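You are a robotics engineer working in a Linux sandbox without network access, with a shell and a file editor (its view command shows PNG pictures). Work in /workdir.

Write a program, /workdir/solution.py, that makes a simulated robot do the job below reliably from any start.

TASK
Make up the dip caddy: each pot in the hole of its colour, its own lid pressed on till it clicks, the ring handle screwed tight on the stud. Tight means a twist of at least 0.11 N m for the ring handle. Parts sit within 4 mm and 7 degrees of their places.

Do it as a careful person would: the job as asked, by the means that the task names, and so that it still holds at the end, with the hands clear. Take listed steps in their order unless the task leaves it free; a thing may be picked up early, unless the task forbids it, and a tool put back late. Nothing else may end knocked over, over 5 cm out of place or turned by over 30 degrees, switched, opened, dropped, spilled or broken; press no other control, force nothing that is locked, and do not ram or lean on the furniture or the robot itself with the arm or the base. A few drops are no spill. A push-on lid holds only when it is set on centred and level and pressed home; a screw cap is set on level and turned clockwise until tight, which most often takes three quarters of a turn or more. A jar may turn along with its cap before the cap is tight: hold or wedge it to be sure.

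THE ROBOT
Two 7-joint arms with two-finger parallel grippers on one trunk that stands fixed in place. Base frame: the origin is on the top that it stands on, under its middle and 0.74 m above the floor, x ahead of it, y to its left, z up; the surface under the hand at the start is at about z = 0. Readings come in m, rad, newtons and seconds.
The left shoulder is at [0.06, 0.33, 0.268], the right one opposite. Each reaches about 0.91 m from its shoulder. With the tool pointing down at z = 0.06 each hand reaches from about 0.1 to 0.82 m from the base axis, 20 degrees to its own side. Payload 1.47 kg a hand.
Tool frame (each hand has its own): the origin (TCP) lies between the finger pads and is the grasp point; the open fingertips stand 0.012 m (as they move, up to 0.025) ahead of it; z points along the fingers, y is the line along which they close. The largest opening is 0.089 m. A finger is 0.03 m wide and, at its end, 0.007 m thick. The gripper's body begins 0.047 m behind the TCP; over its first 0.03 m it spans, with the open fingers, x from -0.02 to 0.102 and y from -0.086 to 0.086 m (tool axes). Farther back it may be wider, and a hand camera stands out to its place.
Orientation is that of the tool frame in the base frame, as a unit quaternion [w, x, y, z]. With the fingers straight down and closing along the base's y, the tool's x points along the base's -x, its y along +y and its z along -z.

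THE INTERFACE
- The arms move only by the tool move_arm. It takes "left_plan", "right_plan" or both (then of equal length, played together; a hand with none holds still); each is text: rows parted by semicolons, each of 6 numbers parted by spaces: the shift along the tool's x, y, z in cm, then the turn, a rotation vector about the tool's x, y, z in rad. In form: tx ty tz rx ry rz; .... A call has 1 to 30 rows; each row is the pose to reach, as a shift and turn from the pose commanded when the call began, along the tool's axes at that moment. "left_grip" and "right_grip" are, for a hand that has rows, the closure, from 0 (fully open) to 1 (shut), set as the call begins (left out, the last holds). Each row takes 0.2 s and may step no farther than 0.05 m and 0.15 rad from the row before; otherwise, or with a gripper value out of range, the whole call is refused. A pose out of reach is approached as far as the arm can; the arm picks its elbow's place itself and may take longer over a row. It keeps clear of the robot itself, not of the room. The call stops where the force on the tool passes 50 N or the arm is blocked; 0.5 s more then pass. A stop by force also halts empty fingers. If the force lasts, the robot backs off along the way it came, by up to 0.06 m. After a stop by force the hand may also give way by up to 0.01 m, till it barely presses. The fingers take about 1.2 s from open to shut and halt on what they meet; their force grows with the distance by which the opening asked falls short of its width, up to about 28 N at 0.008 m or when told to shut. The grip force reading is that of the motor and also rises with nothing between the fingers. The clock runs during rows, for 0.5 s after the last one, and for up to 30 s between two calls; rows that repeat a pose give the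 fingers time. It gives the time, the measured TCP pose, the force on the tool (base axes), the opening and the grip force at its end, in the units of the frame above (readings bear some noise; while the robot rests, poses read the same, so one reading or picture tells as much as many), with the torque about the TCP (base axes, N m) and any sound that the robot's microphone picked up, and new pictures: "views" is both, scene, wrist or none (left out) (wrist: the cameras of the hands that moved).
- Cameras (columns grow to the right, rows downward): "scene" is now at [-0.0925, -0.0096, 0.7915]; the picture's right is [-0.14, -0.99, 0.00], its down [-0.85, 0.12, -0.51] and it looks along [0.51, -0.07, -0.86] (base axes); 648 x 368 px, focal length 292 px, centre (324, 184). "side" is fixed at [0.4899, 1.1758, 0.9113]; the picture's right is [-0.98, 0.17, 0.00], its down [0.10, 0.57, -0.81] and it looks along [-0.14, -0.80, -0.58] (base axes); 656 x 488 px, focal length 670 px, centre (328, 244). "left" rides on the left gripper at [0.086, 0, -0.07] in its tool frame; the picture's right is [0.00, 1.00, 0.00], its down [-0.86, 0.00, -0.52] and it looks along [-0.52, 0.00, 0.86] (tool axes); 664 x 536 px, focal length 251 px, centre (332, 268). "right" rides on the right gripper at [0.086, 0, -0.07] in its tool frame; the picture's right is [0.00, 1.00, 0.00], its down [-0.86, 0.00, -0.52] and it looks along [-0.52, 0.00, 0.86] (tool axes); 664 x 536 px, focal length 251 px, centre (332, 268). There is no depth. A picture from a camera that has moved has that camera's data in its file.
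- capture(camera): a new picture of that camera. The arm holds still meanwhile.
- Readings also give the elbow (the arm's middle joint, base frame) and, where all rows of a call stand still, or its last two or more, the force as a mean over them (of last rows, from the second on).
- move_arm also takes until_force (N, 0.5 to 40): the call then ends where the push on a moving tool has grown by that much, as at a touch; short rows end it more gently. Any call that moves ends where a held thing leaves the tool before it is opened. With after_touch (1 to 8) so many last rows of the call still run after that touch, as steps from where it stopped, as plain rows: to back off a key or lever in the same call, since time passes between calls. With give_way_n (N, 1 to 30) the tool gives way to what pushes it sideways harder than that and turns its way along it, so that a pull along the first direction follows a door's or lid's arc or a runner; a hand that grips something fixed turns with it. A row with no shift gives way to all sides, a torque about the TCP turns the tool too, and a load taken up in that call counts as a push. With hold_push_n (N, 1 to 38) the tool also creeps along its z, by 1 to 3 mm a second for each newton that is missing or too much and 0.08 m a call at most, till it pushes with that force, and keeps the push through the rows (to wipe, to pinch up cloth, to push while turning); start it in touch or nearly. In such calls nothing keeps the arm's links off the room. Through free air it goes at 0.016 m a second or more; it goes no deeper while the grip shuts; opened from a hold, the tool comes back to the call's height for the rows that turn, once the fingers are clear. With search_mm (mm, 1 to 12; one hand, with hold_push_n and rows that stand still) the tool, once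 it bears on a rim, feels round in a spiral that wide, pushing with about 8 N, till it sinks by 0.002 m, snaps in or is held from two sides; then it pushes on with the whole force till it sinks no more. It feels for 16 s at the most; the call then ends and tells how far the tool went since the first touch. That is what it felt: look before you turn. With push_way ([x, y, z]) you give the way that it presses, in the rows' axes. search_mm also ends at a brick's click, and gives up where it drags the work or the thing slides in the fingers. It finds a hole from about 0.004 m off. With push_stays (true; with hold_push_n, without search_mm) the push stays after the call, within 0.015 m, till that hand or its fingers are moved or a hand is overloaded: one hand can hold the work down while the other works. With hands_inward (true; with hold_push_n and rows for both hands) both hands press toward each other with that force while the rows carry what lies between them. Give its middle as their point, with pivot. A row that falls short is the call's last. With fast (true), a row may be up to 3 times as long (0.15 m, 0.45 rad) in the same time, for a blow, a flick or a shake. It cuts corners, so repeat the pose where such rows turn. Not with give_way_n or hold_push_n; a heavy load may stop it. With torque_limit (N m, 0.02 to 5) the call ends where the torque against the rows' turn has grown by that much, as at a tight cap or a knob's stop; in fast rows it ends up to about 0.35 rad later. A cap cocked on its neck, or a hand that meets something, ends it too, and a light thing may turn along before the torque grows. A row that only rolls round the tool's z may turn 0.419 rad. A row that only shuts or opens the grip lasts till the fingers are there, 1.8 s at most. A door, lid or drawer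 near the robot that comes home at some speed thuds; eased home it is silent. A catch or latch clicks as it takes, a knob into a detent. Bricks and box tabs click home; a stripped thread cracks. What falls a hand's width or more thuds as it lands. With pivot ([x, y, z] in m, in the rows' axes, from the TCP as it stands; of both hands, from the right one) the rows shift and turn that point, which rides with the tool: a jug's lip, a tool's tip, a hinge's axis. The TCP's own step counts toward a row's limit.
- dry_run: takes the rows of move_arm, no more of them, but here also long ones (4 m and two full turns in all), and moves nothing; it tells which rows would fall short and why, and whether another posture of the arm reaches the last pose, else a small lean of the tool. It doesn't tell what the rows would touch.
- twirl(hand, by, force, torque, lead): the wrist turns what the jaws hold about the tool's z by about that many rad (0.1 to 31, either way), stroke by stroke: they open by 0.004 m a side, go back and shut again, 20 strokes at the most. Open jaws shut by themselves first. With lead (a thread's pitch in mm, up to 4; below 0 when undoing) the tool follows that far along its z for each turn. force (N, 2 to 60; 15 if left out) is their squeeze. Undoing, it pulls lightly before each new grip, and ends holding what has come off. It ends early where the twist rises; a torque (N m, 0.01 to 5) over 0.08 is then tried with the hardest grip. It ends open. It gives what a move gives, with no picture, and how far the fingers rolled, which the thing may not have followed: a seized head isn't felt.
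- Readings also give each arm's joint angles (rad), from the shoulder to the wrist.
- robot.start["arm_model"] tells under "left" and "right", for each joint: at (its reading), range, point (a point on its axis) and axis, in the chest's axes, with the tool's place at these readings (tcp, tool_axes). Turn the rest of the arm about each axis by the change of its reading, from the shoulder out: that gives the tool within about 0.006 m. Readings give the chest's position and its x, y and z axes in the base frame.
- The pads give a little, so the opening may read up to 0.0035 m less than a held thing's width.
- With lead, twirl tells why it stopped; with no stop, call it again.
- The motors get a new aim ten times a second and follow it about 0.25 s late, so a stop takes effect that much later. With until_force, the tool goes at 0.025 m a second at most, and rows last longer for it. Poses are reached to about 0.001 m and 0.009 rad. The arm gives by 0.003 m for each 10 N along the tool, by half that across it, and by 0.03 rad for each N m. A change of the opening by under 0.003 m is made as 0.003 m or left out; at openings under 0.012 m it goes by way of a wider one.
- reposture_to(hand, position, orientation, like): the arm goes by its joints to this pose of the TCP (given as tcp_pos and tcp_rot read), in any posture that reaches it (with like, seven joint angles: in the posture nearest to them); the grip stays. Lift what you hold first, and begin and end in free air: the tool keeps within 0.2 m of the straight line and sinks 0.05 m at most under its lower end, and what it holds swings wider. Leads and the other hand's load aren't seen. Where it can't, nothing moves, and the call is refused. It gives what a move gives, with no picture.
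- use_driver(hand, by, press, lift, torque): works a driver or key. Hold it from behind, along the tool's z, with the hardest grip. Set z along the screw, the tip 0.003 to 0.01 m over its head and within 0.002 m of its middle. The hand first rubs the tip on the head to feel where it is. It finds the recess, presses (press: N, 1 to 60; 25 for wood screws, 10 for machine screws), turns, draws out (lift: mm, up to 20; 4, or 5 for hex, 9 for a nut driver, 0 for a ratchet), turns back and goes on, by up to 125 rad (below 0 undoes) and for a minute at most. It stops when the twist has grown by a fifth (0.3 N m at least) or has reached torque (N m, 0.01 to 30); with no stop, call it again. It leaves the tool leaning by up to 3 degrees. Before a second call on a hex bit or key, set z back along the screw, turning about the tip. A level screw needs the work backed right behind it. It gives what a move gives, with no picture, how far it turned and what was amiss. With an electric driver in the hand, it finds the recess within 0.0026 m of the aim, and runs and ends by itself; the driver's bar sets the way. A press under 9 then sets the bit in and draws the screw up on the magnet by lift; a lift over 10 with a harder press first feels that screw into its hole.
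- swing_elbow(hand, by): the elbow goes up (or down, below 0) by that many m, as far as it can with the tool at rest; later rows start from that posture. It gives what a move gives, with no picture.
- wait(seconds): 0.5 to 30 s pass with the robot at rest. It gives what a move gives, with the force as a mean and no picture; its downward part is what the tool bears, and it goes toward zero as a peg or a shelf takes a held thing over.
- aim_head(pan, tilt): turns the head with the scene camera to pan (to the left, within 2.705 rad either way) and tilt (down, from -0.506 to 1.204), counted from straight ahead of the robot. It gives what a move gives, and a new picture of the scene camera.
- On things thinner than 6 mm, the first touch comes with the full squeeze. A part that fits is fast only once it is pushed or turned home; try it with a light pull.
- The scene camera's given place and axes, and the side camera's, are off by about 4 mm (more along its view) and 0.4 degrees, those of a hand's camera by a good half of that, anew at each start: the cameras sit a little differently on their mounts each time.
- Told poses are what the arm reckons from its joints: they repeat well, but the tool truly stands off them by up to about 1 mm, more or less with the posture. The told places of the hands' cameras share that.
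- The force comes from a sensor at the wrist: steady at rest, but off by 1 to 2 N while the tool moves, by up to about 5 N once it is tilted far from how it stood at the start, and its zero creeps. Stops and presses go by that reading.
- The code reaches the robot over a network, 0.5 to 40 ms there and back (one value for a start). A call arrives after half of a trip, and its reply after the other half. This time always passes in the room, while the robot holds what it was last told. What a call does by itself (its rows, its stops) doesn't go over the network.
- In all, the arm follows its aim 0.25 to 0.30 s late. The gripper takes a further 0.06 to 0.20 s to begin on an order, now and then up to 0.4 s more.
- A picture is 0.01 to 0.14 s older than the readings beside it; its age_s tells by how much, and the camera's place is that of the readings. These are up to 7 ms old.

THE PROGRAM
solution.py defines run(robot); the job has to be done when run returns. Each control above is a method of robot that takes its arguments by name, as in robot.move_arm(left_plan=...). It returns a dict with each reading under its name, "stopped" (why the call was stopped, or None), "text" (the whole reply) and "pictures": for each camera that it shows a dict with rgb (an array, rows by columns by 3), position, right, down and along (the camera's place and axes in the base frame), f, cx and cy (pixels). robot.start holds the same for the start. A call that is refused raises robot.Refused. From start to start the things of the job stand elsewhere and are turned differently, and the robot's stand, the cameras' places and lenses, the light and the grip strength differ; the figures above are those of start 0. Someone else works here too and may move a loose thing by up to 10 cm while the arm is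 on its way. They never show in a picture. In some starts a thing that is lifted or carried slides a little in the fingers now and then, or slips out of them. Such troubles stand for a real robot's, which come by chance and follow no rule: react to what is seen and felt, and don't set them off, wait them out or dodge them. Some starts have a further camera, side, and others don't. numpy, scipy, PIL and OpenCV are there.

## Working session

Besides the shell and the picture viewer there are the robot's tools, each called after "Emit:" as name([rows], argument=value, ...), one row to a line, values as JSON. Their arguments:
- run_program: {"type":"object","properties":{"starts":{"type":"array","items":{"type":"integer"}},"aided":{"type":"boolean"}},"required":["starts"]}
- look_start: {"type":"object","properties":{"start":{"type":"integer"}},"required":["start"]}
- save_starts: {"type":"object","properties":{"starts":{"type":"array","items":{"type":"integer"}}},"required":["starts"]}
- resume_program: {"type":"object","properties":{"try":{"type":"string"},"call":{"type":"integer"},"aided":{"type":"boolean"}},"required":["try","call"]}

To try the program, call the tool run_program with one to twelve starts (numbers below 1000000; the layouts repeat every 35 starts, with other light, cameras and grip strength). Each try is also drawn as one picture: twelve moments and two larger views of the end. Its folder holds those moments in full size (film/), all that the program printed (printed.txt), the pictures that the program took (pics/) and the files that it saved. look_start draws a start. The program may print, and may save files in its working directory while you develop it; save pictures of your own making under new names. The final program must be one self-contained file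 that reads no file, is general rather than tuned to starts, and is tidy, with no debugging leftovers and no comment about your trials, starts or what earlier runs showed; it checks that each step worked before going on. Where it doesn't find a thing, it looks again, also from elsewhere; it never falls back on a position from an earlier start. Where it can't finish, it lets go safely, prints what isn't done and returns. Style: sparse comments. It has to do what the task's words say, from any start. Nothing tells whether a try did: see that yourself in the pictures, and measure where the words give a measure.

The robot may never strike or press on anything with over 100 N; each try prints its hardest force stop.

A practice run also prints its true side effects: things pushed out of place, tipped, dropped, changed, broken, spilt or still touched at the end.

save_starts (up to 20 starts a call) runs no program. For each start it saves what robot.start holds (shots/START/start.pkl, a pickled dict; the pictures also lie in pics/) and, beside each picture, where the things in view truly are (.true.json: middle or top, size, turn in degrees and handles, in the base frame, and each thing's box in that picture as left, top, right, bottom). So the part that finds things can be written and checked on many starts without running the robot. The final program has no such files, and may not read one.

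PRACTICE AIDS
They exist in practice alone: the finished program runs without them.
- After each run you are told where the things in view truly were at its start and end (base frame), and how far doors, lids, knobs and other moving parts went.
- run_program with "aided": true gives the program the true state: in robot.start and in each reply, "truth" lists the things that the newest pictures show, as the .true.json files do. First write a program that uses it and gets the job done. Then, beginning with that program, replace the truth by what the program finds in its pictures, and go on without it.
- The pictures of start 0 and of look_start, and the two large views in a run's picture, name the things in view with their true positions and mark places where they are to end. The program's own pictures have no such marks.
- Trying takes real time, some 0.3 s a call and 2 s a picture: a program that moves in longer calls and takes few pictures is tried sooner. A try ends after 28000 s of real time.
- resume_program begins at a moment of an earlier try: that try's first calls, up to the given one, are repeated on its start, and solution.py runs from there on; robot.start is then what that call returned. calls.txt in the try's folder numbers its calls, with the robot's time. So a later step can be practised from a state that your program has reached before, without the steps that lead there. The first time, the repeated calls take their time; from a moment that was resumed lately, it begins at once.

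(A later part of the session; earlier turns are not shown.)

```bash
cd /workdir; cat dev/src/c_motion.py
```

```text
# A state of a hand is (x, y, z, heading, pitch): the fingers close along a level line, the camera
# stands out towards the heading, and a positive pitch tips the fingers towards the heading.
PITCHES = np.radians([0, -12, 12, -24, 24, 36, 48])
HOVER = 0.06
WRIST = 0.247
PARKED_JOINTS = [-1.4, 0.14, 0.0, 1.74, 0.0, 1.26, 0.0]


def frame(state):
    """The tool's axes as columns, for one state or for rows of them."""
    heading, pitch = np.asarray(state)[..., 3], np.asarray(state)[..., 4, None]
    ahead = unit(heading)
    return np.stack([ahead * np.cos(pitch) + UP * np.sin(pitch), unit(heading - np.pi / 2),
                     ahead * np.sin(pitch) - UP * np.cos(pitch)], -1)


def state_for(point, in_tool, heading, pitch):
    """The state that brings a point of the tool frame to a point of the base frame."""
    state = np.array([0, 0, 0, heading, pitch], float)
    state[:3] = point - frame(state) @ in_tool
    return state


def shifted(state, shift):
    return state + np.r_[shift, 0, 0]


def raised(state, height):
    return shifted(state, UP * height)


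def tip_ahead(width):
    return np.interp(width, [0.01, 0.03, 0.05, 0.06, 0.075, 0.089], [0.025, 0.0245, 0.0225, 0.0207, 0.017, 0.012])


def pinch_state(point, width, heading, pitch):
    """Fingers shut to width on an upright thing, with their lowest edge as high as point."""
    slope = abs(np.sin(pitch))
    inset = min(0.015, 0.0015 / max(slope, 1e-6))
    on_tip = np.array([-np.sign(pitch) * (0.015 - inset), 0, tip_ahead(width)])
    return state_for(point + UP * inset * slope, on_tip, heading, pitch)


def hand_spheres(width):
    """The fingers, and the rest of the hand, as rows of x, y, z, radius in the tool frame."""
    tip, half = tip_ahead(width), width / 2
    fingers = [(x, side * (half + thick), tip - back, 0) for x in np.linspace(-0.015, 0.015, 5) for side in (-1, 1)
               for back, thick in ((0, 0), (0, 0.007), (0.014, 0.013), (0.038, 0.028))]
    body = [(x, y, z, 0) for x in (-0.02, 0.02) for y in (half + 0.042) * np.linspace(-1, 1, 7)
            for z in (-0.047, -0.077)]
    body += [(x, y, z, 0) for x in (0.05, 0.076, 0.102) for y in (-0.025, 0, 0.025) for z in (-0.047, -0.075, -0.1)]
    body += [(0, y, -0.11, 0.04) for y in (-0.025, 0.025)] + [(0, 0, z, 0.05) for z in (-0.16, -0.21, -0.26)]
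    return np.array(fingers), np.array(body)


def between(start, end, step, turn=0.12):
    """States from just after start to end along a straight line."""
    count = max(np.linalg.norm(end[:3] - start[:3]) / step, np.linalg.norm(end[3:] - start[3:]) / turn, 1)
    return np.linspace(start, end, int(np.ceil(count)) + 1)[1:]


def thinned(start, path, step, turn):
    """As few states of a dense path as keep the steps within the limits and the corners in place."""
    path = np.vstack([start, path])
    kept, last = [], 0
    for i in range(1, len(path) - 1):
        way = path[i + 1] - path[last]
        share = (i - last) / (i + 1 - last)
        bend = np.linalg.norm(np.cross(path[i, :3] - path[last, :3], way[:3])) / (np.linalg.norm(way[:3]) + 1e-9)
        if np.linalg.norm(way[:3]) > step or np.linalg.norm(way[3:]) > turn or bend * share > 0.003:
            kept.append(i)
            last = i
    return path[kept + [len(path) - 1]]


class Link:
    """The robot with its newest readings and the sounds heard."""

    def __init__(self, robot):
        self.robot = robot
        self.readings = dict(robot.start)
        self.sounds = []

    def call(self, control, **arguments):
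        try:
            reply = getattr(self.robot, control)(**arguments)
        except self.robot.Refused as refusal:
            raise Trouble(f"{control} was refused: {refusal}") from refusal
        self.readings.update(reply)
        if reply.get("heard"):
            self.sounds.append(str(reply["heard"]))
        return reply


class Arm:
    def __init__(self, name, link, scene):
        self.name, self.link, self.scene = name, link, scene
        self.side = 1 if name == "left" else -1
        self.shoulder = SHOULDERS[name]
        self.load = self.load_foot = None
        self.load_seen = False
        self.load_pitch = self.load_spin = self.width_asked = 0.0
        self.load_spheres = np.zeros((0, 4))
        self.parked = False
        self.hopeless = set()
        self.failures = []
        self.heading = self.bearing(self.position) + self.side * self.read("joint angles")[6]

    def read(self, what):
        return np.array(self.link.readings[f"{self.name}_{what}"], float)

    @property
    def position(self):
        return self.read("tcp_pos")

    @property
    def axes(self):
        return Rotation.from_quat(np.roll(self.read("tcp_rot"), -1)).as_matrix()

    @property
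    def width(self):
        return float(self.read("width"))

    @property
    def state(self):
        axes = self.axes
        heading = self.heading + wrap(np.arctan2(axes[0, 1], -axes[1, 1]) - self.heading)
        return np.r_[self.position, heading, np.arctan2(axes[:, 2] @ unit(heading), -axes[2, 2])]

    def bearing(self, point):
        return np.arctan2(point[1] - self.shoulder[1], point[0] - self.shoulder[0])

    def to_polar(self, state):
        bearing = self.bearing(state)
        return np.array([np.hypot(*(state[:2] - self.shoulder[:2])), bearing, state[2], state[3] - bearing, state[4]])

    def from_polar(self, polar):
        reach, bearing, z, twist, pitch = np.asarray(polar).T
        return np.stack([self.shoulder[0] + reach * np.cos(bearing), self.shoulder[1] + reach * np.sin(bearing),
                         z, bearing + twist, pitch], -1)

    def headings(self, point, step=15, through=0.0):
        """Headings that the wrist's range allows over a point."""
        bearing = self.bearing(point)
        twists = wrap(through - bearing) + np.radians(np.arange(-360, 361, step))
        return bearing + twists[np.abs(twists) <= np.radians(200)]

    def strain(self, state):
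        """How awkward a state is for the arm; infinite where it is out of reach."""
        wrist = state[:3] - WRIST * frame(state)[:, 2]
        near, far = np.hypot(*(wrist - self.shoulder)[:2]), np.linalg.norm(wrist - self.shoulder)
        other = np.hypot(*(wrist - self.shoulder * (1, -1, 1))[:2])
        if near < 0.188 or far > 0.715 or other < 0.14:
            return np.inf
        twist = abs(state[3] - self.bearing(state))
        failures = sum(np.hypot(*(state - failed)[:2]) < 0.025 and abs(state[3] - failed[3]) < 0.6
                       for failed in self.failures)
        return (0.15 * twist + 1.2 * max(twist - 2.0, 0) + failures
                + 8 * (max(0.24 - near, 0) + max(far - 0.58, 0) + max(0.24 - other, 0)))

    def clearance(self, path, width=None, skip=(), load=None):
        """The least distance between the arm and the room along a path."""
        path = np.atleast_2d(path)
        fingers, body = hand_spheres(self.width if width is None else width)
        spheres = np.vstack([body, fingers, self.load_spheres if load is None else load])
        axes = frame(path)
        points = path[:, None, :3] + np.einsum("nij,kj->nki", axes, spheres[:, :3])
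        wrist = path[:, :3] - WRIST * axes[:, :, 2]
        inward = self.shoulder + 0.15 * UP - wrist
        inward /= np.linalg.norm(inward, axis=1, keepdims=True)
        forearm = wrist[:, None] + inward[:, None] * np.array([0.076, 0.15, 0.23])[:, None]
        return min((self.scene.gap(points, skip) - spheres[:, 3]).min(),
                   (points[:, :len(body), 2] - body[:, 3]).min() - 0.005,
                   self.scene.furniture_gap(forearm).min() - 0.06, forearm[..., 2].min() - 0.07)

    def routes(self, start, goal, width=None, skip=(), load=None):
        """Paths that swing round the arm's column and keep clear of the room, the short ones first."""
        margin = min(0.01, *(self.clearance(end, width, skip, load) - 0.002 for end in (start, goal)))
        a, b = self.to_polar(start), self.to_polar(goal)
        paths = []
        for level, hub in itertools.product((0, 0.12, 0.17, 0.24, 0.31), (None, 0.3, 0.4, 0.22)):
            if 0 < level <= min(a[2], b[2]):
                continue
            high = [np.r_[end[:2], max(end[2], level), end[3:]] for end in (a, b)]
            inner = [np.r_[hub, end[1:]] for end in high if hub]
            corners = [a, high[0], *inner, high[1], b]
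            legs = [np.linspace(p, q, 2 + int(np.linalg.norm((q - p) * (1, 0.6, 1, 0.25, 0.25)) / 0.006))[1:]
                    for p, q in zip(corners, corners[1:]) if np.any(p != q)]
            paths.append(self.from_polar(np.vstack(legs or [b[None]])))
        for path in sorted(paths, key=len):
            if self.clearance(path[::-3], width, skip, load) >= margin:
                yield path

    def rows(self, path, lead_in=False):
        """The plan for a path; a lead-in parts the first step where the tool has been pushed askew."""
        axes, rows = self.axes, [np.zeros(6)]
        for state in path:
            turn = Rotation.from_matrix(axes.T @ frame(state)).as_rotvec()
            other = turn * (1 - 2 * np.pi / max(np.linalg.norm(turn), 1e-9))
            turn = min(turn, other, key=lambda option: np.linalg.norm(option - rows[-1][3:]))
            rows.append(np.r_[100 * (state[:3] - self.position) @ axes, turn])
        parts = 1 + lead_in * int(max(np.linalg.norm(rows[1][:3]) / 4.9, np.linalg.norm(rows[1][3:]) / 0.145))
        rows = [*np.linspace(rows[0], rows[1], parts + 1)[1:], *rows[2:]]
        return {f"{self.name}_plan": "; ".join(" ".join(f"{value:.4f}" for value in row) for row in rows)}

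    def rehearse(self, *paths):
        """What a dry run has against these paths, played one after the other; empty if nothing."""
        rows = thinned(self.state, np.vstack(paths), 0.15, 0.6)
        if len(rows) > 30:
            rows = rows[np.linspace(0, len(rows) - 1, 30).round().astype(int)]
        try:
            text = self.link.robot.dry_run(**self.rows(rows))["text"]
        except self.link.robot.Refused as refusal:
            return str(refusal)
        return text if "fall short" in text else ""

    def plan(self, goal, then=(), start=None, after=(), **hand):
        """A path to goal from which the paths of then can be played, or None."""
        end = tuple(np.round(then[-1][-1] if then else goal, 3))
        if end in self.hopeless:
            return None
        for path in itertools.islice(self.routes(self.state if start is None else start, goal, **hand), 4):
            objection = self.rehearse(*after, path, *then)
            if not objection:
                return path
            if "no clear posture" in objection:
                self.hopeless.add(end)
                break
        return None

    def nearest(self, path):
        turn = np.abs(wrap(path[:, 3:] - self.state[3:])).sum(1)
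        return np.argmin(np.linalg.norm(path[:, :3] - self.position, axis=1) + 0.05 * turn)

    def follow(self, path, **options):
        """Plays a path and tells why it stopped early, if it did."""
        self.parked = False
        for first in range(0, len(path), 27):
            rows = path[first:first + 27]
            reply = self.link.call("move_arm", **self.rows(rows, lead_in=True), **options)
            self.heading = rows[self.nearest(rows), 3]
            self.feel_load()
            if reply["stopped"]:
                return reply["stopped"]
        return None

    def feel_load(self):
        if self.load and self.width < self.width_asked + 0.001:
            part = self.load
            self.forget_load()
            raise Moved(f"{part} slipped out of the fingers")

    def misses(self, state, shift=0.004, turn=0.05):
        error = self.state - state
        return np.linalg.norm(error[:3]) > shift or np.abs(error[3:]).max() > turn

    def travel(self, path, retrace=True):
        """Plays a path to its end, or else goes back the way it came."""
        step, start = 0.028 if self.load else 0.042, self.state
        stopped = self.follow(thinned(start, path, step, 0.125))
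        if not stopped and self.misses(path[-1]) and not self.misses(path[-1], 0.015, 0.1):
            stopped = self.follow(path[-1:])
        if stopped or self.misses(path[-1]):
            self.failures.append(path[-1])
            if retrace:
                back = np.vstack([start, path])[self.nearest(path)::-1]
                back = np.vstack([between(self.state, back[0], 0.006, 0.03), back])
                self.follow(thinned(self.state, back, step, 0.125))
            raise Blocked(f"the {self.name} hand did not get there: {stopped or 'it fell short'}")

    def slide(self, goal):
        self.travel(between(self.state, goal, 0.006, 0.03), retrace=False)

    def go(self, goal, then=(), path=None):
        """Travels to goal if there is a way; tells whether it got there."""
        path = self.plan(goal, then) if path is None else path
        try:
            if path is not None:
                self.travel(path)
        except Blocked:
            return False
        return path is not None

    def lower(self, goal, force, gently=0.012):
        """Goes over goal and down to it, gently for the last stretch; tells whether it touched on the way."""
        over = np.r_[goal[:2], self.position[2], goal[3:]]
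        slow = raised(goal, min(gently, over[2] - goal[2]))
        path = np.vstack([between(self.state, over, 0.005), between(over, slow, 0.005), between(slow, goal, 0.0015)])
        stopped = self.follow(path, until_force=force)
        touched = "as much as was asked" in (stopped or "")
        if not touched and (stopped or self.misses(goal)):
            self.failures.append(goal)
            raise Blocked(f"the {self.name} hand did not get down: {stopped or 'it fell short'}")
        return touched

    def nudge(self, shift):
        """A small step from the commanded pose, which keeps up a push."""
        row = " ".join(f"{value:.4f}" for value in 100 * shift @ self.axes) + " 0 0 0"
        return self.link.call("move_arm", **{f"{self.name}_plan": row})["stopped"]

    def twist(self, angle, step=0.15, rest=0, **options):
        """Rolls the tool clockwise about its own axis, from the commanded pose."""
        turns = list(np.linspace(0, angle, int(abs(angle) / step) + 2)[1:]) + [angle] * rest
        start = self.state[3]
        plan = "; ".join(f"0 0 0 0 0 {turn:.4f}" for turn in turns)
        stopped = self.link.call("move_arm", **{f"{self.name}_plan": plan}, **options)["stopped"]
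        self.heading = start - angle / 2
        return stopped

    def grip(self, width):
        self.width_asked, closure = width, float(np.clip(1 - width / 0.089, 0, 1))
        self.link.call("move_arm", **{f"{self.name}_plan": "0 0 0 0 0 0", f"{self.name}_grip": closure})
        return self.width

    def take(self, part, pitch):
        """Notes that the fingers hold a part, which is upright when the tool has this pitch."""
        spheres = part.spheres()
        self.load, self.load_pitch = part, pitch
        self.load_spin = self.state[3] - part.yaw
        self.load_foot = (part.foot - self.position) @ self.axes
        self.load_spheres = np.c_[(spheres[:, :3] - self.position) @ self.axes, spheres[:, 3]]
        part.foot = None

    def forget_load(self):
        self.load, self.load_spheres = None, np.zeros((0, 4))

    def park(self):
        """Swings the arm out to its own side, where it leaves the table to the other arm and the head."""
        if not self.parked:
            self.parked = any(self.go(self.from_polar([reach, self.side * 1.4, 0.27, 0, 0]))
                              for reach in (0.52, 0.42, 0.32))
        if not self.parked:
            raise Trouble(f"the {self.name} arm finds no way out to its side")

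    def reset(self):
        """Parks the arm in its usual posture, as rows may have wound it up or folded its wrist over."""
        with contextlib.suppress(Trouble):
            self.park()
            if np.abs(self.read("joint angles") - PARKED_JOINTS).max() > 0.9:
                self.link.call("reposture_to", hand=self.name, position=self.position.tolist(),
                               orientation=self.read("tcp_rot").tolist(), like=PARKED_JOINTS)
```

```bash
cd /workdir; cat dev/src/d_job.py
```

```text
# Openings of the fingers, m: before the grip, on the thing, and as asked for in the grip.
OPENINGS = {"pot": (0.063, 0.048, 0.0445), "lid": (0.070, 0.055, 0.048),
            "shaft": (0.046, 0.008, 0.0), "ring": (0.04, 0.006, 0.0)}
# How much too high a part may come to rest and still be in its seat.
SEATED = {"pot": 0.005, "lid": 0.0028, "handle": 0.003}
PRESS_OPENING, PRESS_LIMIT = 0.016, 42.0
THREAD_PITCH, THREAD_ANGLE, TIGHT, RING_FREE = 0.00125, 6 * np.pi, 0.25, 0.066


@dataclass
class Grasp:
    arm: Arm
    state: np.ndarray
    put_pitch: float
    hold: str


class Job:
    def __init__(self, robot):
        self.link = Link(robot)
        self.scene = Scene()
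        self.arms = [Arm(name, self.link, self.scene) for name in SHOULDERS]
        self.eyes = Eyes(self.link, self.scene)
        self.viewpoints = itertools.cycle([(0.27, 0.0, 0.0), (0.42, 0.4, 0.4), (0.34, -0.25, -0.4)])
        self.worker, self.screwed = None, 0.0

    # Looking

    def use(self, arm):
        self.worker = arm
        for other in self.arms:
            if other is not arm:
                other.park()

    def survey(self):
        """Pictures of the whole table from both hands and the head, each time from other places."""
        reach, turn, pan = next(self.viewpoints)
        pictures = []
        for arm in self.arms:
            self.use(arm)
            for bearing in (-0.9, 0.0, 0.9, 1.8):
                if arm.go(arm.from_polar([reach, arm.side * (bearing + turn), 0.36, 0, 0.2])):
                    pictures.append(self.eyes.look(arm))
            arm.park()
        return pictures + [self.eyes.look_down(pan)]

    def view_caddy(self, arm):
        """Close pictures of the caddy from three sides."""
        self.use(arm)
        pictures = []
        for twist, height in ((-1.6, 0.15), (0.0, 0.11), (1.6, 0.17), (-0.8, 0.22), (0.8, 0.22)):
            heading = arm.bearing(self.scene.caddy) + arm.side * twist
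            polar = arm.to_polar(np.r_[self.scene.caddy[:2] - 0.04 * unit(heading)[:2], height, heading, 0])
            polar[0] = np.clip(polar[0], 0.26, 0.62)
            goal = arm.from_polar(polar)
            if len(pictures) < 3 and arm.clearance(goal) > 0.015 and arm.go(goal):
                pictures.append(self.eyes.look(arm))
        return pictures

    def get_bearings(self):
        """Finds the caddy, sets the cameras right by it, and then finds the parts."""
        for arm in self.arms:
            arm.slide(raised(arm.state, max(0.33 - arm.position[2], 0)))
        pictures = self.survey()
        self.eyes.locate_caddy(pictures)
        self.eyes.locate_leaflet(pictures)
        for arm in self.arms[::-1]:
            pictures = self.view_caddy(arm) + pictures
            self.eyes.calibrate(arm.name, pictures)
        with contextlib.suppress(Trouble):
            self.eyes.calibrate("scene", pictures)
        self.eyes.locate_leaflet(pictures)
        self.eyes.read_collars(pictures)
        self.eyes.take_stock(pictures)

    def watch_caddy(self, arm):
        """A close picture over the caddy. If the caddy seems gone, the arm makes way for the head to seek it."""
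        picture, here = self.eyes.look(arm), arm.state
        if self.eyes.check_caddy(picture):
            return picture
        arm.park()
        if self.eyes.follow_caddy(self.eyes.look_down(0.0)) or not arm.go(here):
            raise Moved("the caddy is not where it was")
        return self.eyes.look(arm)

    def search(self, part):
        if part.foot is None:
            pictures = self.survey()
            self.eyes.follow_caddy(pictures[-1])
            self.eyes.take_stock(pictures)
        if part.foot is None:
            raise Trouble(f"{part} is nowhere to be seen")

    # Choosing how to take and put things

    def grasps(self, part, stand_up=False):
        if part.kind != "handle":
            point = part.foot + UP * (0.022 if part.kind == "pot" else 0.0015)
            return [Grasp(arm, pinch_state(point, OPENINGS[part.kind][1], heading, pitch), pitch, part.kind)
                    for arm in self.arms for heading in arm.headings(point) for pitch in PITCHES]
        if not part.lying:
            return [Grasp(arm, np.r_[part.foot + HANDLE_H * UP, heading, 0], 0.0, "ring")
                    for arm in self.arms for heading in arm.headings(part.foot, 180, part.yaw)]
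        point = part.foot + 0.049 * part.axis - 0.0075 * UP
        if stand_up:
            return [Grasp(arm, pinch_state(point, 0.008, heading, pitch), pitch - np.pi / 2 - HANDLE_DROOP, "shaft")
                    for arm in self.arms for heading in arm.headings(point, 360, part.yaw + np.pi)
                    for pitch in np.radians([48, 55])]
        return [Grasp(arm, pinch_state(point, 0.008, heading, pitch), pitch, "shaft")
                for arm in self.arms for heading in arm.headings(point, 180, part.yaw) for pitch in PITCHES]

    @staticmethod
    def rated(arm, state, margin, **hand):
        """The cost of a state: awkward for the arm, leaning or close to other things."""
        strain = arm.strain(state) + arm.strain(raised(state, HOVER))
        if np.isinf(strain):
            return np.inf
        room = arm.clearance([state, raised(state, HOVER / 2), raised(state, HOVER)], **hand)
        return strain / 2 + 60 * max(0.012 - room, 0) if room >= margin else np.inf

    def puts(self, arm, part, targets, in_tool, pitch, spin, width):
        """States that set a held part on one of the targets (foot, yaw or None), each with its cost."""
        options = []
        for rank, (target, yaw) in enumerate(targets):
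            step = 20 if yaw is None else 360 if part.lying else 180
            for heading in arm.headings(target, step, (yaw or 0) + spin):
                state = state_for(target, in_tool, heading, pitch)
                cost = self.rated(arm, state, 0.001, width=width, skip=(part, self.scene.pots.get(part.colour)),
                                  load=np.zeros((0, 4)))
                if np.isfinite(cost):
                    options.append((cost + 0.1 * rank, state, target))
        return sorted(options, key=lambda option: option[0])

    def free_spots(self, near, goal, room):
        """Bare places on the table, handy for the arm that works best at goal and close to near."""
        worker = min(self.arms, key=lambda arm: arm.strain(np.r_[goal[:2], 0.1, arm.bearing(goal), 0]))
        grid = np.mgrid[0.12:0.6:0.02, -0.5:0.51:0.02].reshape(2, -1).T + (0, self.scene.caddy[1])
        spots = np.c_[grid, np.zeros(len(grid))]
        gap = np.minimum(self.scene.gap(spots - UP), self.scene.furniture_gap(spots) - 0.02)
        reaches = np.array([np.hypot(*(grid - shoulder[:2]).T) for shoulder in (*SHOULDERS.values(), np.zeros(2))])
        reach = np.hypot(*(grid - worker.shoulder[:2]).T)
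        cost = (np.hypot(*(grid - near[:2]).T) + np.hypot(*(grid - goal[:2]).T)
                + 10 * (np.maximum(room - gap, 0) + np.maximum(0.27 - reaches.min(0), 0) + np.maximum(reach - 0.52, 0)))
        chosen = []
        for index in np.argsort(cost):
            if gap[index] > room - 0.025 and 0.22 < reach[index] < 0.64 and len(chosen) < 8 \
                    and all(np.linalg.norm(spots[index] - other) > 0.08 for other in chosen):
                chosen.append(spots[index])
        return chosen

    # Taking and putting

    def pick(self, part, targets, stand_up=False):
        """Takes a part in a way that lets it be put on one of the targets; gives the arm, or None."""
        options, put_costs = [], {}
        for grasp in self.grasps(part, stand_up):
            arm, width = grasp.arm, OPENINGS[grasp.hold][0]
            cost = self.rated(arm, grasp.state, 0.003, width=width, skip=(part,))
            cost += 2.5 * max(abs(grasp.state[4]), abs(grasp.put_pitch))
            spin = np.pi * (part.lying and np.cos(grasp.state[3] - part.yaw) < 0)
            key = arm, grasp.state[4], spin
            if np.isfinite(cost) and key not in put_costs:
                in_tool = (part.foot - grasp.state[:3]) @ frame(grasp.state)
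                put_costs[key] = self.puts(arm, part, targets, in_tool, grasp.put_pitch, spin, width)
            if np.isfinite(cost) and put_costs[key]:
                options.append((cost + put_costs[key][0][0] + 0.15 * arm.parked, grasp, put_costs[key]))
        options.sort(key=lambda option: option[0])
        for arm in dict.fromkeys(grasp.arm for _, grasp, _ in options):
            self.use(arm)
            for _, grasp, puts in [option for option in options if option[1].arm is arm][:60]:
                if self.approach(part, grasp, puts):
                    self.grab(part, grasp)
                    return arm
        return None

    def approach(self, part, grasp, puts):
        """Goes over a grasp, provided that the part can be carried from there to one of the puts."""
        arm, opening = grasp.arm, OPENINGS[grasp.hold][0]
        puts = [put for _, put, _ in puts if tuple(np.round(put, 3)) not in arm.hopeless]
        hover, spheres = raised(grasp.state, HOVER), part.spheres()
        down = between(hover, grasp.state, 0.01)
        path = arm.plan(hover, then=[down], width=opening) if puts else None
        if path is None:
            return False
        load = np.c_[(spheres[:, :3] - grasp.state[:3]) @ frame(grasp.state), spheres[:, 3]]
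        if all(arm.plan(self.over(put), then=[between(self.over(put), put, 0.01)], start=hover,
                        after=[path, down, hover[None]], width=opening, skip=(part,), load=load) is None
               for put in puts[:10:2]):
            return False
        if abs(arm.width - opening) > 0.003:
            arm.grip(opening)
        return arm.go(hover, path=path)

    def grab(self, part, grasp):
        """Looks at the part from above the grasp, goes down, shuts the fingers and lifts it."""
        arm, (_, size, squeeze) = grasp.arm, OPENINGS[grasp.hold]
        before, yaw = part.foot, part.yaw
        if not self.eyes.find(part, self.eyes.look(arm)):
            arm.failures.append(grasp.state)
            raise Moved(f"{part} is not below the hand")
        spin = wrap(part.yaw - yaw)
        if np.linalg.norm(part.foot - before) > 0.01 or abs(spin) > 0.3:
            raise Moved(f"{part} is not where it was")
        state = np.r_[part.foot[:2] + turned(grasp.state[:2] - before[:2], spin),
                      grasp.state[2] + part.foot[2] - before[2], grasp.state[3] + spin, grasp.state[4]]
        fits = arm.clearance(state, skip=(part,)) > 0.0015 and not (arm.lower(state, 4.0) and arm.misses(state, 0.002))
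        if not fits or abs(arm.grip(squeeze) - size) > 0.0025:
            arm.failures.append(state)
            arm.grip(OPENINGS[grasp.hold][0])
            raise Moved(f"the fingers did not {'shut on' if fits else 'get round'} {part}")
        arm.take(part, grasp.put_pitch)
        arm.slide(raised(state, HOVER))

    @staticmethod
    def over(put):
        return raised(put, 0.05)

    def carry(self, arm, targets):
        """Brings the load over one of the targets, and tells which."""
        part = arm.load
        puts = self.puts(arm, part, targets, arm.load_foot, arm.load_pitch, arm.load_spin, arm.width + 0.014)
        puts.sort(key=lambda put: put[0] + 0.1 * abs(arm.to_polar(put[1])[3] - arm.to_polar(arm.state)[3]))
        for _, put, target in puts[:40]:
            if arm.go(self.over(put), then=[between(self.over(put), put, 0.01)]):
                return target
        raise Trouble(f"no way to carry {part} to its place")

    def settle(self, arm, target, through=None):
        """Sets the load into its seat at target(); where it lands too high, tries again a little to the side."""
        self.carry(arm, [(target(), through and through())])
        self.watch_caddy(arm)
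        part, state = arm.load, state_for(target(), arm.load_foot, arm.state[3], arm.load_pitch)
        if part.kind == "handle":
            state = self.pass_lids(arm, state)
        for hop in (*np.zeros((2, 3)), *0.0028 * unit(state[3] + np.radians([0, 180, 60, 240, 120, 300]))):
            touched = arm.lower(shifted(state, hop - 0.006 * UP), 3.0, gently=0.027)
            self.trace(f"{part.kind} down", arm, arm.position[2] - state[2])
            if not touched:
                break
            if arm.position[2] < state[2] + SEATED[part.kind]:
                return
            arm.slide(raised(arm.state, 0.004))
            if part.kind == "pot":
                self.eyes.look(arm)
                if not arm.load_seen:
                    break
                state = state_for(target(), arm.load_foot, *state[3:])
        arm.slide(self.over(state))
        raise Trouble(f"{part} does not go into its place")

    def pass_lids(self, arm, seat):
        """Brings the knob over the stud from beside it, as it barely fits between the lids, and gives its seat anew.

        The knob does not show on the dark caddy, so it touches down first to feel how the ring sits in the fingers.
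        """
        entries = [shifted(seat, side * 0.04 * unit(seat[3]) + (CADDY_TOP - KNOB_RESTING) * UP) for side in (1, -1)]
        entry = min(entries, key=lambda entry: bool(arm.rehearse(between(arm.state, entry, 0.01))))
        if not arm.lower(raised(entry, -0.008), 3.0, gently=0.024) or arm.position[2] > entry[2] + 0.008:
            arm.slide(self.over(entry))
            raise Moved(f"{arm.load} has slid in the fingers")
        slid = arm.position[2] - entry[2]
        self.trace("handle felt", arm, slid)
        arm.load_foot -= slid * UP @ arm.axes
        over = raised(seat, slid + STUD_TOP - KNOB_RESTING + 0.0045)
        arm.follow(np.vstack([between(arm.state, np.r_[entry[:2], over[2:]], 0.02),
                              between(np.r_[entry[:2], over[2:]], over, 0.0025)]))
        return raised(seat, slid)

    @staticmethod
    def let_go(arm, opening, rise=HOVER):
        part = arm.load
        part.foot = arm.position + arm.axes @ arm.load_foot
        arm.forget_load()
        arm.grip(opening)
        arm.slide(raised(arm.state, rise))

    def set_on_table(self, arm, targets):
        part = arm.load
        spot = self.carry(arm, targets)
        self.eyes.look(arm)
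        heading = arm.state[3]
        state = state_for(spot, arm.load_foot, heading, arm.load_pitch)
        if not arm.lower(raised(state, -0.012), 2.5) or arm.position[2] > state[2] + 0.014:
            raise Trouble(f"{part} did not come down on the table")
        if part.kind != "handle":
            self.let_go(arm, arm.width + 0.014)
        elif part.lying:
            part.yaw = heading - arm.load_spin
            self.let_go(arm, 0.03)
        else:
            part.yaw = heading + np.pi / 2
            self.let_go(arm, 0.075, 0.11)
        part.foot[2] = spot[2]

    def fetch(self, part, target, through=None):
        """Takes a part for a place on the caddy, by way of the table where no arm can do it at once."""
        for _ in range(8):
            try:
                self.withdraw()
                self.search(part)
                if part.lying:
                    self.stand_up(part)
                    continue
                # What comes off the caddy may be askew, and is levelled on the table first.
                arm = not self.scene.on_caddy(part.foot) and self.pick(part, [(target(), through and through())])
                if arm:
                    return arm
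                spots = [(spot, None) for spot in self.free_spots(part.foot, target(), 0.075)]
                arm = self.pick(part, spots)
                if arm is None:
                    raise Trouble(f"no hand can take {part}")
                self.set_on_table(arm, spots)
            except (Moved, Blocked) as trouble:
                self.note(trouble)
        raise Trouble(f"{part} could not be taken")

    def stand_up(self, handle):
        """Stands the lying handle on its knob, after laying it somewhere better if need be."""
        spots = self.free_spots(handle.foot, self.scene.caddy, 0.08)
        targets = [(spot, None) for spot in spots]
        arm = self.pick(handle, targets, stand_up=True)
        if arm:
            handle.lying = False
            return self.set_on_table(arm, targets)
        options, spots = [], self.free_spots(handle.foot, self.scene.caddy, 0.09)
        for spot, yaw in itertools.product(spots, np.radians(range(0, 360, 30))):
            laid = Part("handle", foot=spot - 0.06 * unit(yaw) + KNOB_R * UP, yaw=yaw, lying=True)
            cost = min(self.rated(grasp.arm, grasp.state, 0.012, width=0.03, skip=(handle,))
                       for grasp in self.grasps(laid, stand_up=True))
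            if np.isfinite(cost):
                options.append((cost + np.linalg.norm(spot - handle.foot), laid.foot, yaw))
        targets = [option[1:] for option in sorted(options, key=lambda option: option[0])[:12]]
        arm = self.pick(handle, targets)
        if arm is None:
            raise Trouble(f"no hand can take {handle}")
        self.set_on_table(arm, targets)

    # The three kinds of step

    def seat_pot(self, pot):
        def target():
            # The middle pots go a little outward, to leave the knob room between their lids.
            local = self.scene.holes[pot.colour]
            return to_world(self.scene.caddy, local * (1.025 if local[1] == 0 else 1), HOLE_FLOOR)

        self.search(pot)
        if self.scene.in_place(pot):
            pot.done = True
            return
        arm = self.fetch(pot, target)
        self.settle(arm, target)
        self.let_go(arm, 0.06, 0.05)
        pot.foot[2] = HOLE_FLOOR
        pot.done = self.eyes.find(pot, self.watch_caddy(arm)) and self.scene.in_place(pot)
        if not pot.done:
            raise Trouble(f"{pot} does not sit in its hole")

    def close_pot(self, lid):
        pot = self.scene.pots[lid.colour]

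        def target():
            return np.r_[pot.foot[:2], LID_RESTING]

        heard = len(self.link.sounds)
        arm = self.fetch(lid, target)
        self.settle(arm, target)
        self.let_go(arm, 0.068, 0.04)
        lid.foot[2] = LID_RESTING
        self.press(lid, heard)

    def press(self, lid, heard):
        top = lid.foot + LID_H * UP
        options = []
        for arm in self.arms:
            for heading, pitch in itertools.product(arm.headings(top, through=arm.state[3]), PITCHES[:5]):
                state = pinch_state(top, PRESS_OPENING, heading, pitch)
                cost = self.rated(arm, state, 0.003, width=PRESS_OPENING, skip=(lid, self.scene.pots[lid.colour]))
                options.append((cost + 3 * abs(pitch) + 0.5 * arm.parked + 0.3 * min(abs(heading - arm.state[3]), 1),
                                arm, state))
        for cost, arm, state in sorted(options, key=lambda option: option[0])[:40]:
            self.use(arm)
            above = raised(state, 0.035)
            if np.isfinite(cost) and arm.go(above, then=[between(above, raised(state, -0.004), 0.01)]):
                break
        else:
            raise Trouble(f"no hand can press {lid}")
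        if not (self.eyes.find(lid, self.watch_caddy(arm)) and self.scene.in_place(lid)):
            raise Trouble(f"{lid} is not on its pot")
        arm.grip(PRESS_OPENING)
        state = pinch_state(np.r_[lid.foot[:2], LID_RESTING + LID_H], PRESS_OPENING, *state[3:])
        rest = arm.read("force")
        arm.lower(raised(state, -0.006), 4.0)
        self.trace("press touch", arm, arm.position[2] - state[2])
        if arm.position[2] > state[2] + SEATED["lid"]:
            raise Trouble(f"{lid} lies askew on its pot")
        pushed = np.zeros(3)
        for _ in range(16):
            force = arm.read("force") - rest
            if self.snapped(heard) or force[2] > PRESS_LIMIT - 3:
                break
            step = np.r_[0.00015 * force[:2], -min(0.0025, (PRESS_LIMIT - force[2]) * 0.0004)]
            pushed += step
            if arm.nudge(step):
                pushed[:] = 0
                break
        self.trace("pressed", arm, arm.position[2] - state[2])
        lid.done = self.snapped(heard)
        lid.foot[2] = LID_HOME if lid.done else LID_RESTING
        arm.nudge(0.001 * UP - pushed)
        arm.slide(raised(state, 0.035))
        if not lid.done:
            raise Trouble(f"{lid} did not click")

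    def snapped(self, since):
        return any("snap" in sound or "click" in sound for sound in self.link.sounds[since:])

    def mount_handle(self, handle):
        def target():
            return np.r_[self.scene.caddy[:2], KNOB_RESTING]

        def lengthwise():
            return self.scene.caddy[2] + np.pi / 2

        if self.scene.in_place(handle):
            arm = self.worker
            if not any(arm.go(raised(grasp.state, HOVER)) for grasp in self.grasps(handle) if grasp.arm is arm):
                raise Trouble(f"no way back to {handle}")
        else:
            arm = self.fetch(handle, target, lengthwise)
            self.eyes.look(arm)
            self.settle(arm, target, lengthwise)
            arm.forget_load()
            handle.foot, handle.yaw, self.screwed = target(), arm.state[3], 0.0
        try:
            self.screw(arm, handle)
        finally:
            arm.grip(RING_FREE)
            arm.slide(raised(arm.state, 0.05))

    def screw(self, arm, handle):
        if not any(self.half_turn(arm, handle, 1) for _ in range(9)):
            self.screwed = min(self.screwed, THREAD_ANGLE)
            raise Trouble(f"{handle} turns without getting tight")
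        if self.screwed < THREAD_ANGLE / 2:
            for _ in range(int(self.screwed / np.pi) + 2):
                self.half_turn(arm, handle, -1)
            self.screwed = 0.0
            raise Trouble(f"{handle} jammed on the thread and was undone")
        for _ in range(40):
            arm.twist(0.012, rest=1)
            handle.yaw = arm.state[3]
            self.trace("tighten", arm, arm.read("moment")[2])
            if arm.read("moment")[2] > TIGHT:
                handle.done = True
                return
        raise Trouble(f"{handle} does not get tight")

    def half_turn(self, arm, handle, way):
        """Takes the ring anew, centred over the stud, and turns it clockwise (way 1) or back; tells if it resisted."""
        top = handle.foot + UP * (HANDLE_H - THREAD_PITCH * np.clip(self.screwed, 0, THREAD_ANGLE) / (2 * np.pi))
        end = arm.bearing(top) - way * np.pi / 2
        start = end + way * ((way * (handle.yaw - end) - 0.4) % np.pi + 0.4)
        arm.grip(RING_FREE)
        arm.slide(np.r_[top, arm.state[3], 0])
        arm.twist(arm.state[3] - start, step=0.35)
        arm.slide(np.r_[top, start, 0])
        if abs(arm.grip(0) - OPENINGS["ring"][1]) > 0.0025:
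            handle.foot = None if self.screwed < 1 else handle.foot
            raise Moved(f"the fingers did not shut on {handle}")
        stopped = arm.twist(start - end, hold_push_n=4, torque_limit=0.12 if way > 0 else 2 * TIGHT)
        handle.yaw = arm.state[3]
        self.screwed += start - handle.yaw
        self.trace(f"stroke {self.screwed:.2f} {stopped}", arm, arm.position[2] - top[2])
        if stopped and "torque" not in stopped:
            raise Blocked(f"the {arm.name} hand could not turn: {stopped}")
        return bool(stopped)

    # The whole job

    def note(self, trouble):
        print(f"{self.link.readings['clock']:.0f} s: {trouble}")

    def trace(self, *what):
        pass

    def withdraw(self, afresh=False):
        """Sets down what a hand still holds and lifts the hands clear."""
        for arm in sorted(self.arms, key=lambda arm: arm.parked):
            if arm.load is not None:
                self.set_on_table(arm, [(spot, None) for spot in self.free_spots(arm.position, self.scene.caddy, 0.06)])
            if arm.position[2] < 0.085:
                arm.slide(raised(arm.state, 0.1 - arm.position[2]))
            if afresh or arm.read("joint angles")[5] < 0:
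                arm.reset()

    def attempt(self, step, *parts):
        """Tries a step twice at most, and tells whether it worked."""
        for again in (False, True):
            try:
                self.withdraw(afresh=again)
                step(*parts)
                return True
            except (Trouble, ValueError, cv2.error) as trouble:
                self.note(trouble)
        return False

    def work_through(self, step, parts):
        for part in parts * 3:
            if not part.done:
                self.attempt(step, part)

    def run(self):
        scene = self.scene
        if self.attempt(self.get_bearings) or self.attempt(self.get_bearings):
            self.work_through(self.seat_pot, list(scene.pots.values()))
            self.work_through(self.close_pot, [scene.lids[pot.colour] for pot in scene.pots.values() if pot.done])
            self.work_through(self.mount_handle, [scene.handle])
        for arm in self.arms:
            self.attempt(arm.park)
        left = [str(part) for part in scene.parts if not part.done]
        print("Not done: " + ", ".join(left) if left else "The caddy is made up.")


def run(robot):
    Job(robot).run()
```

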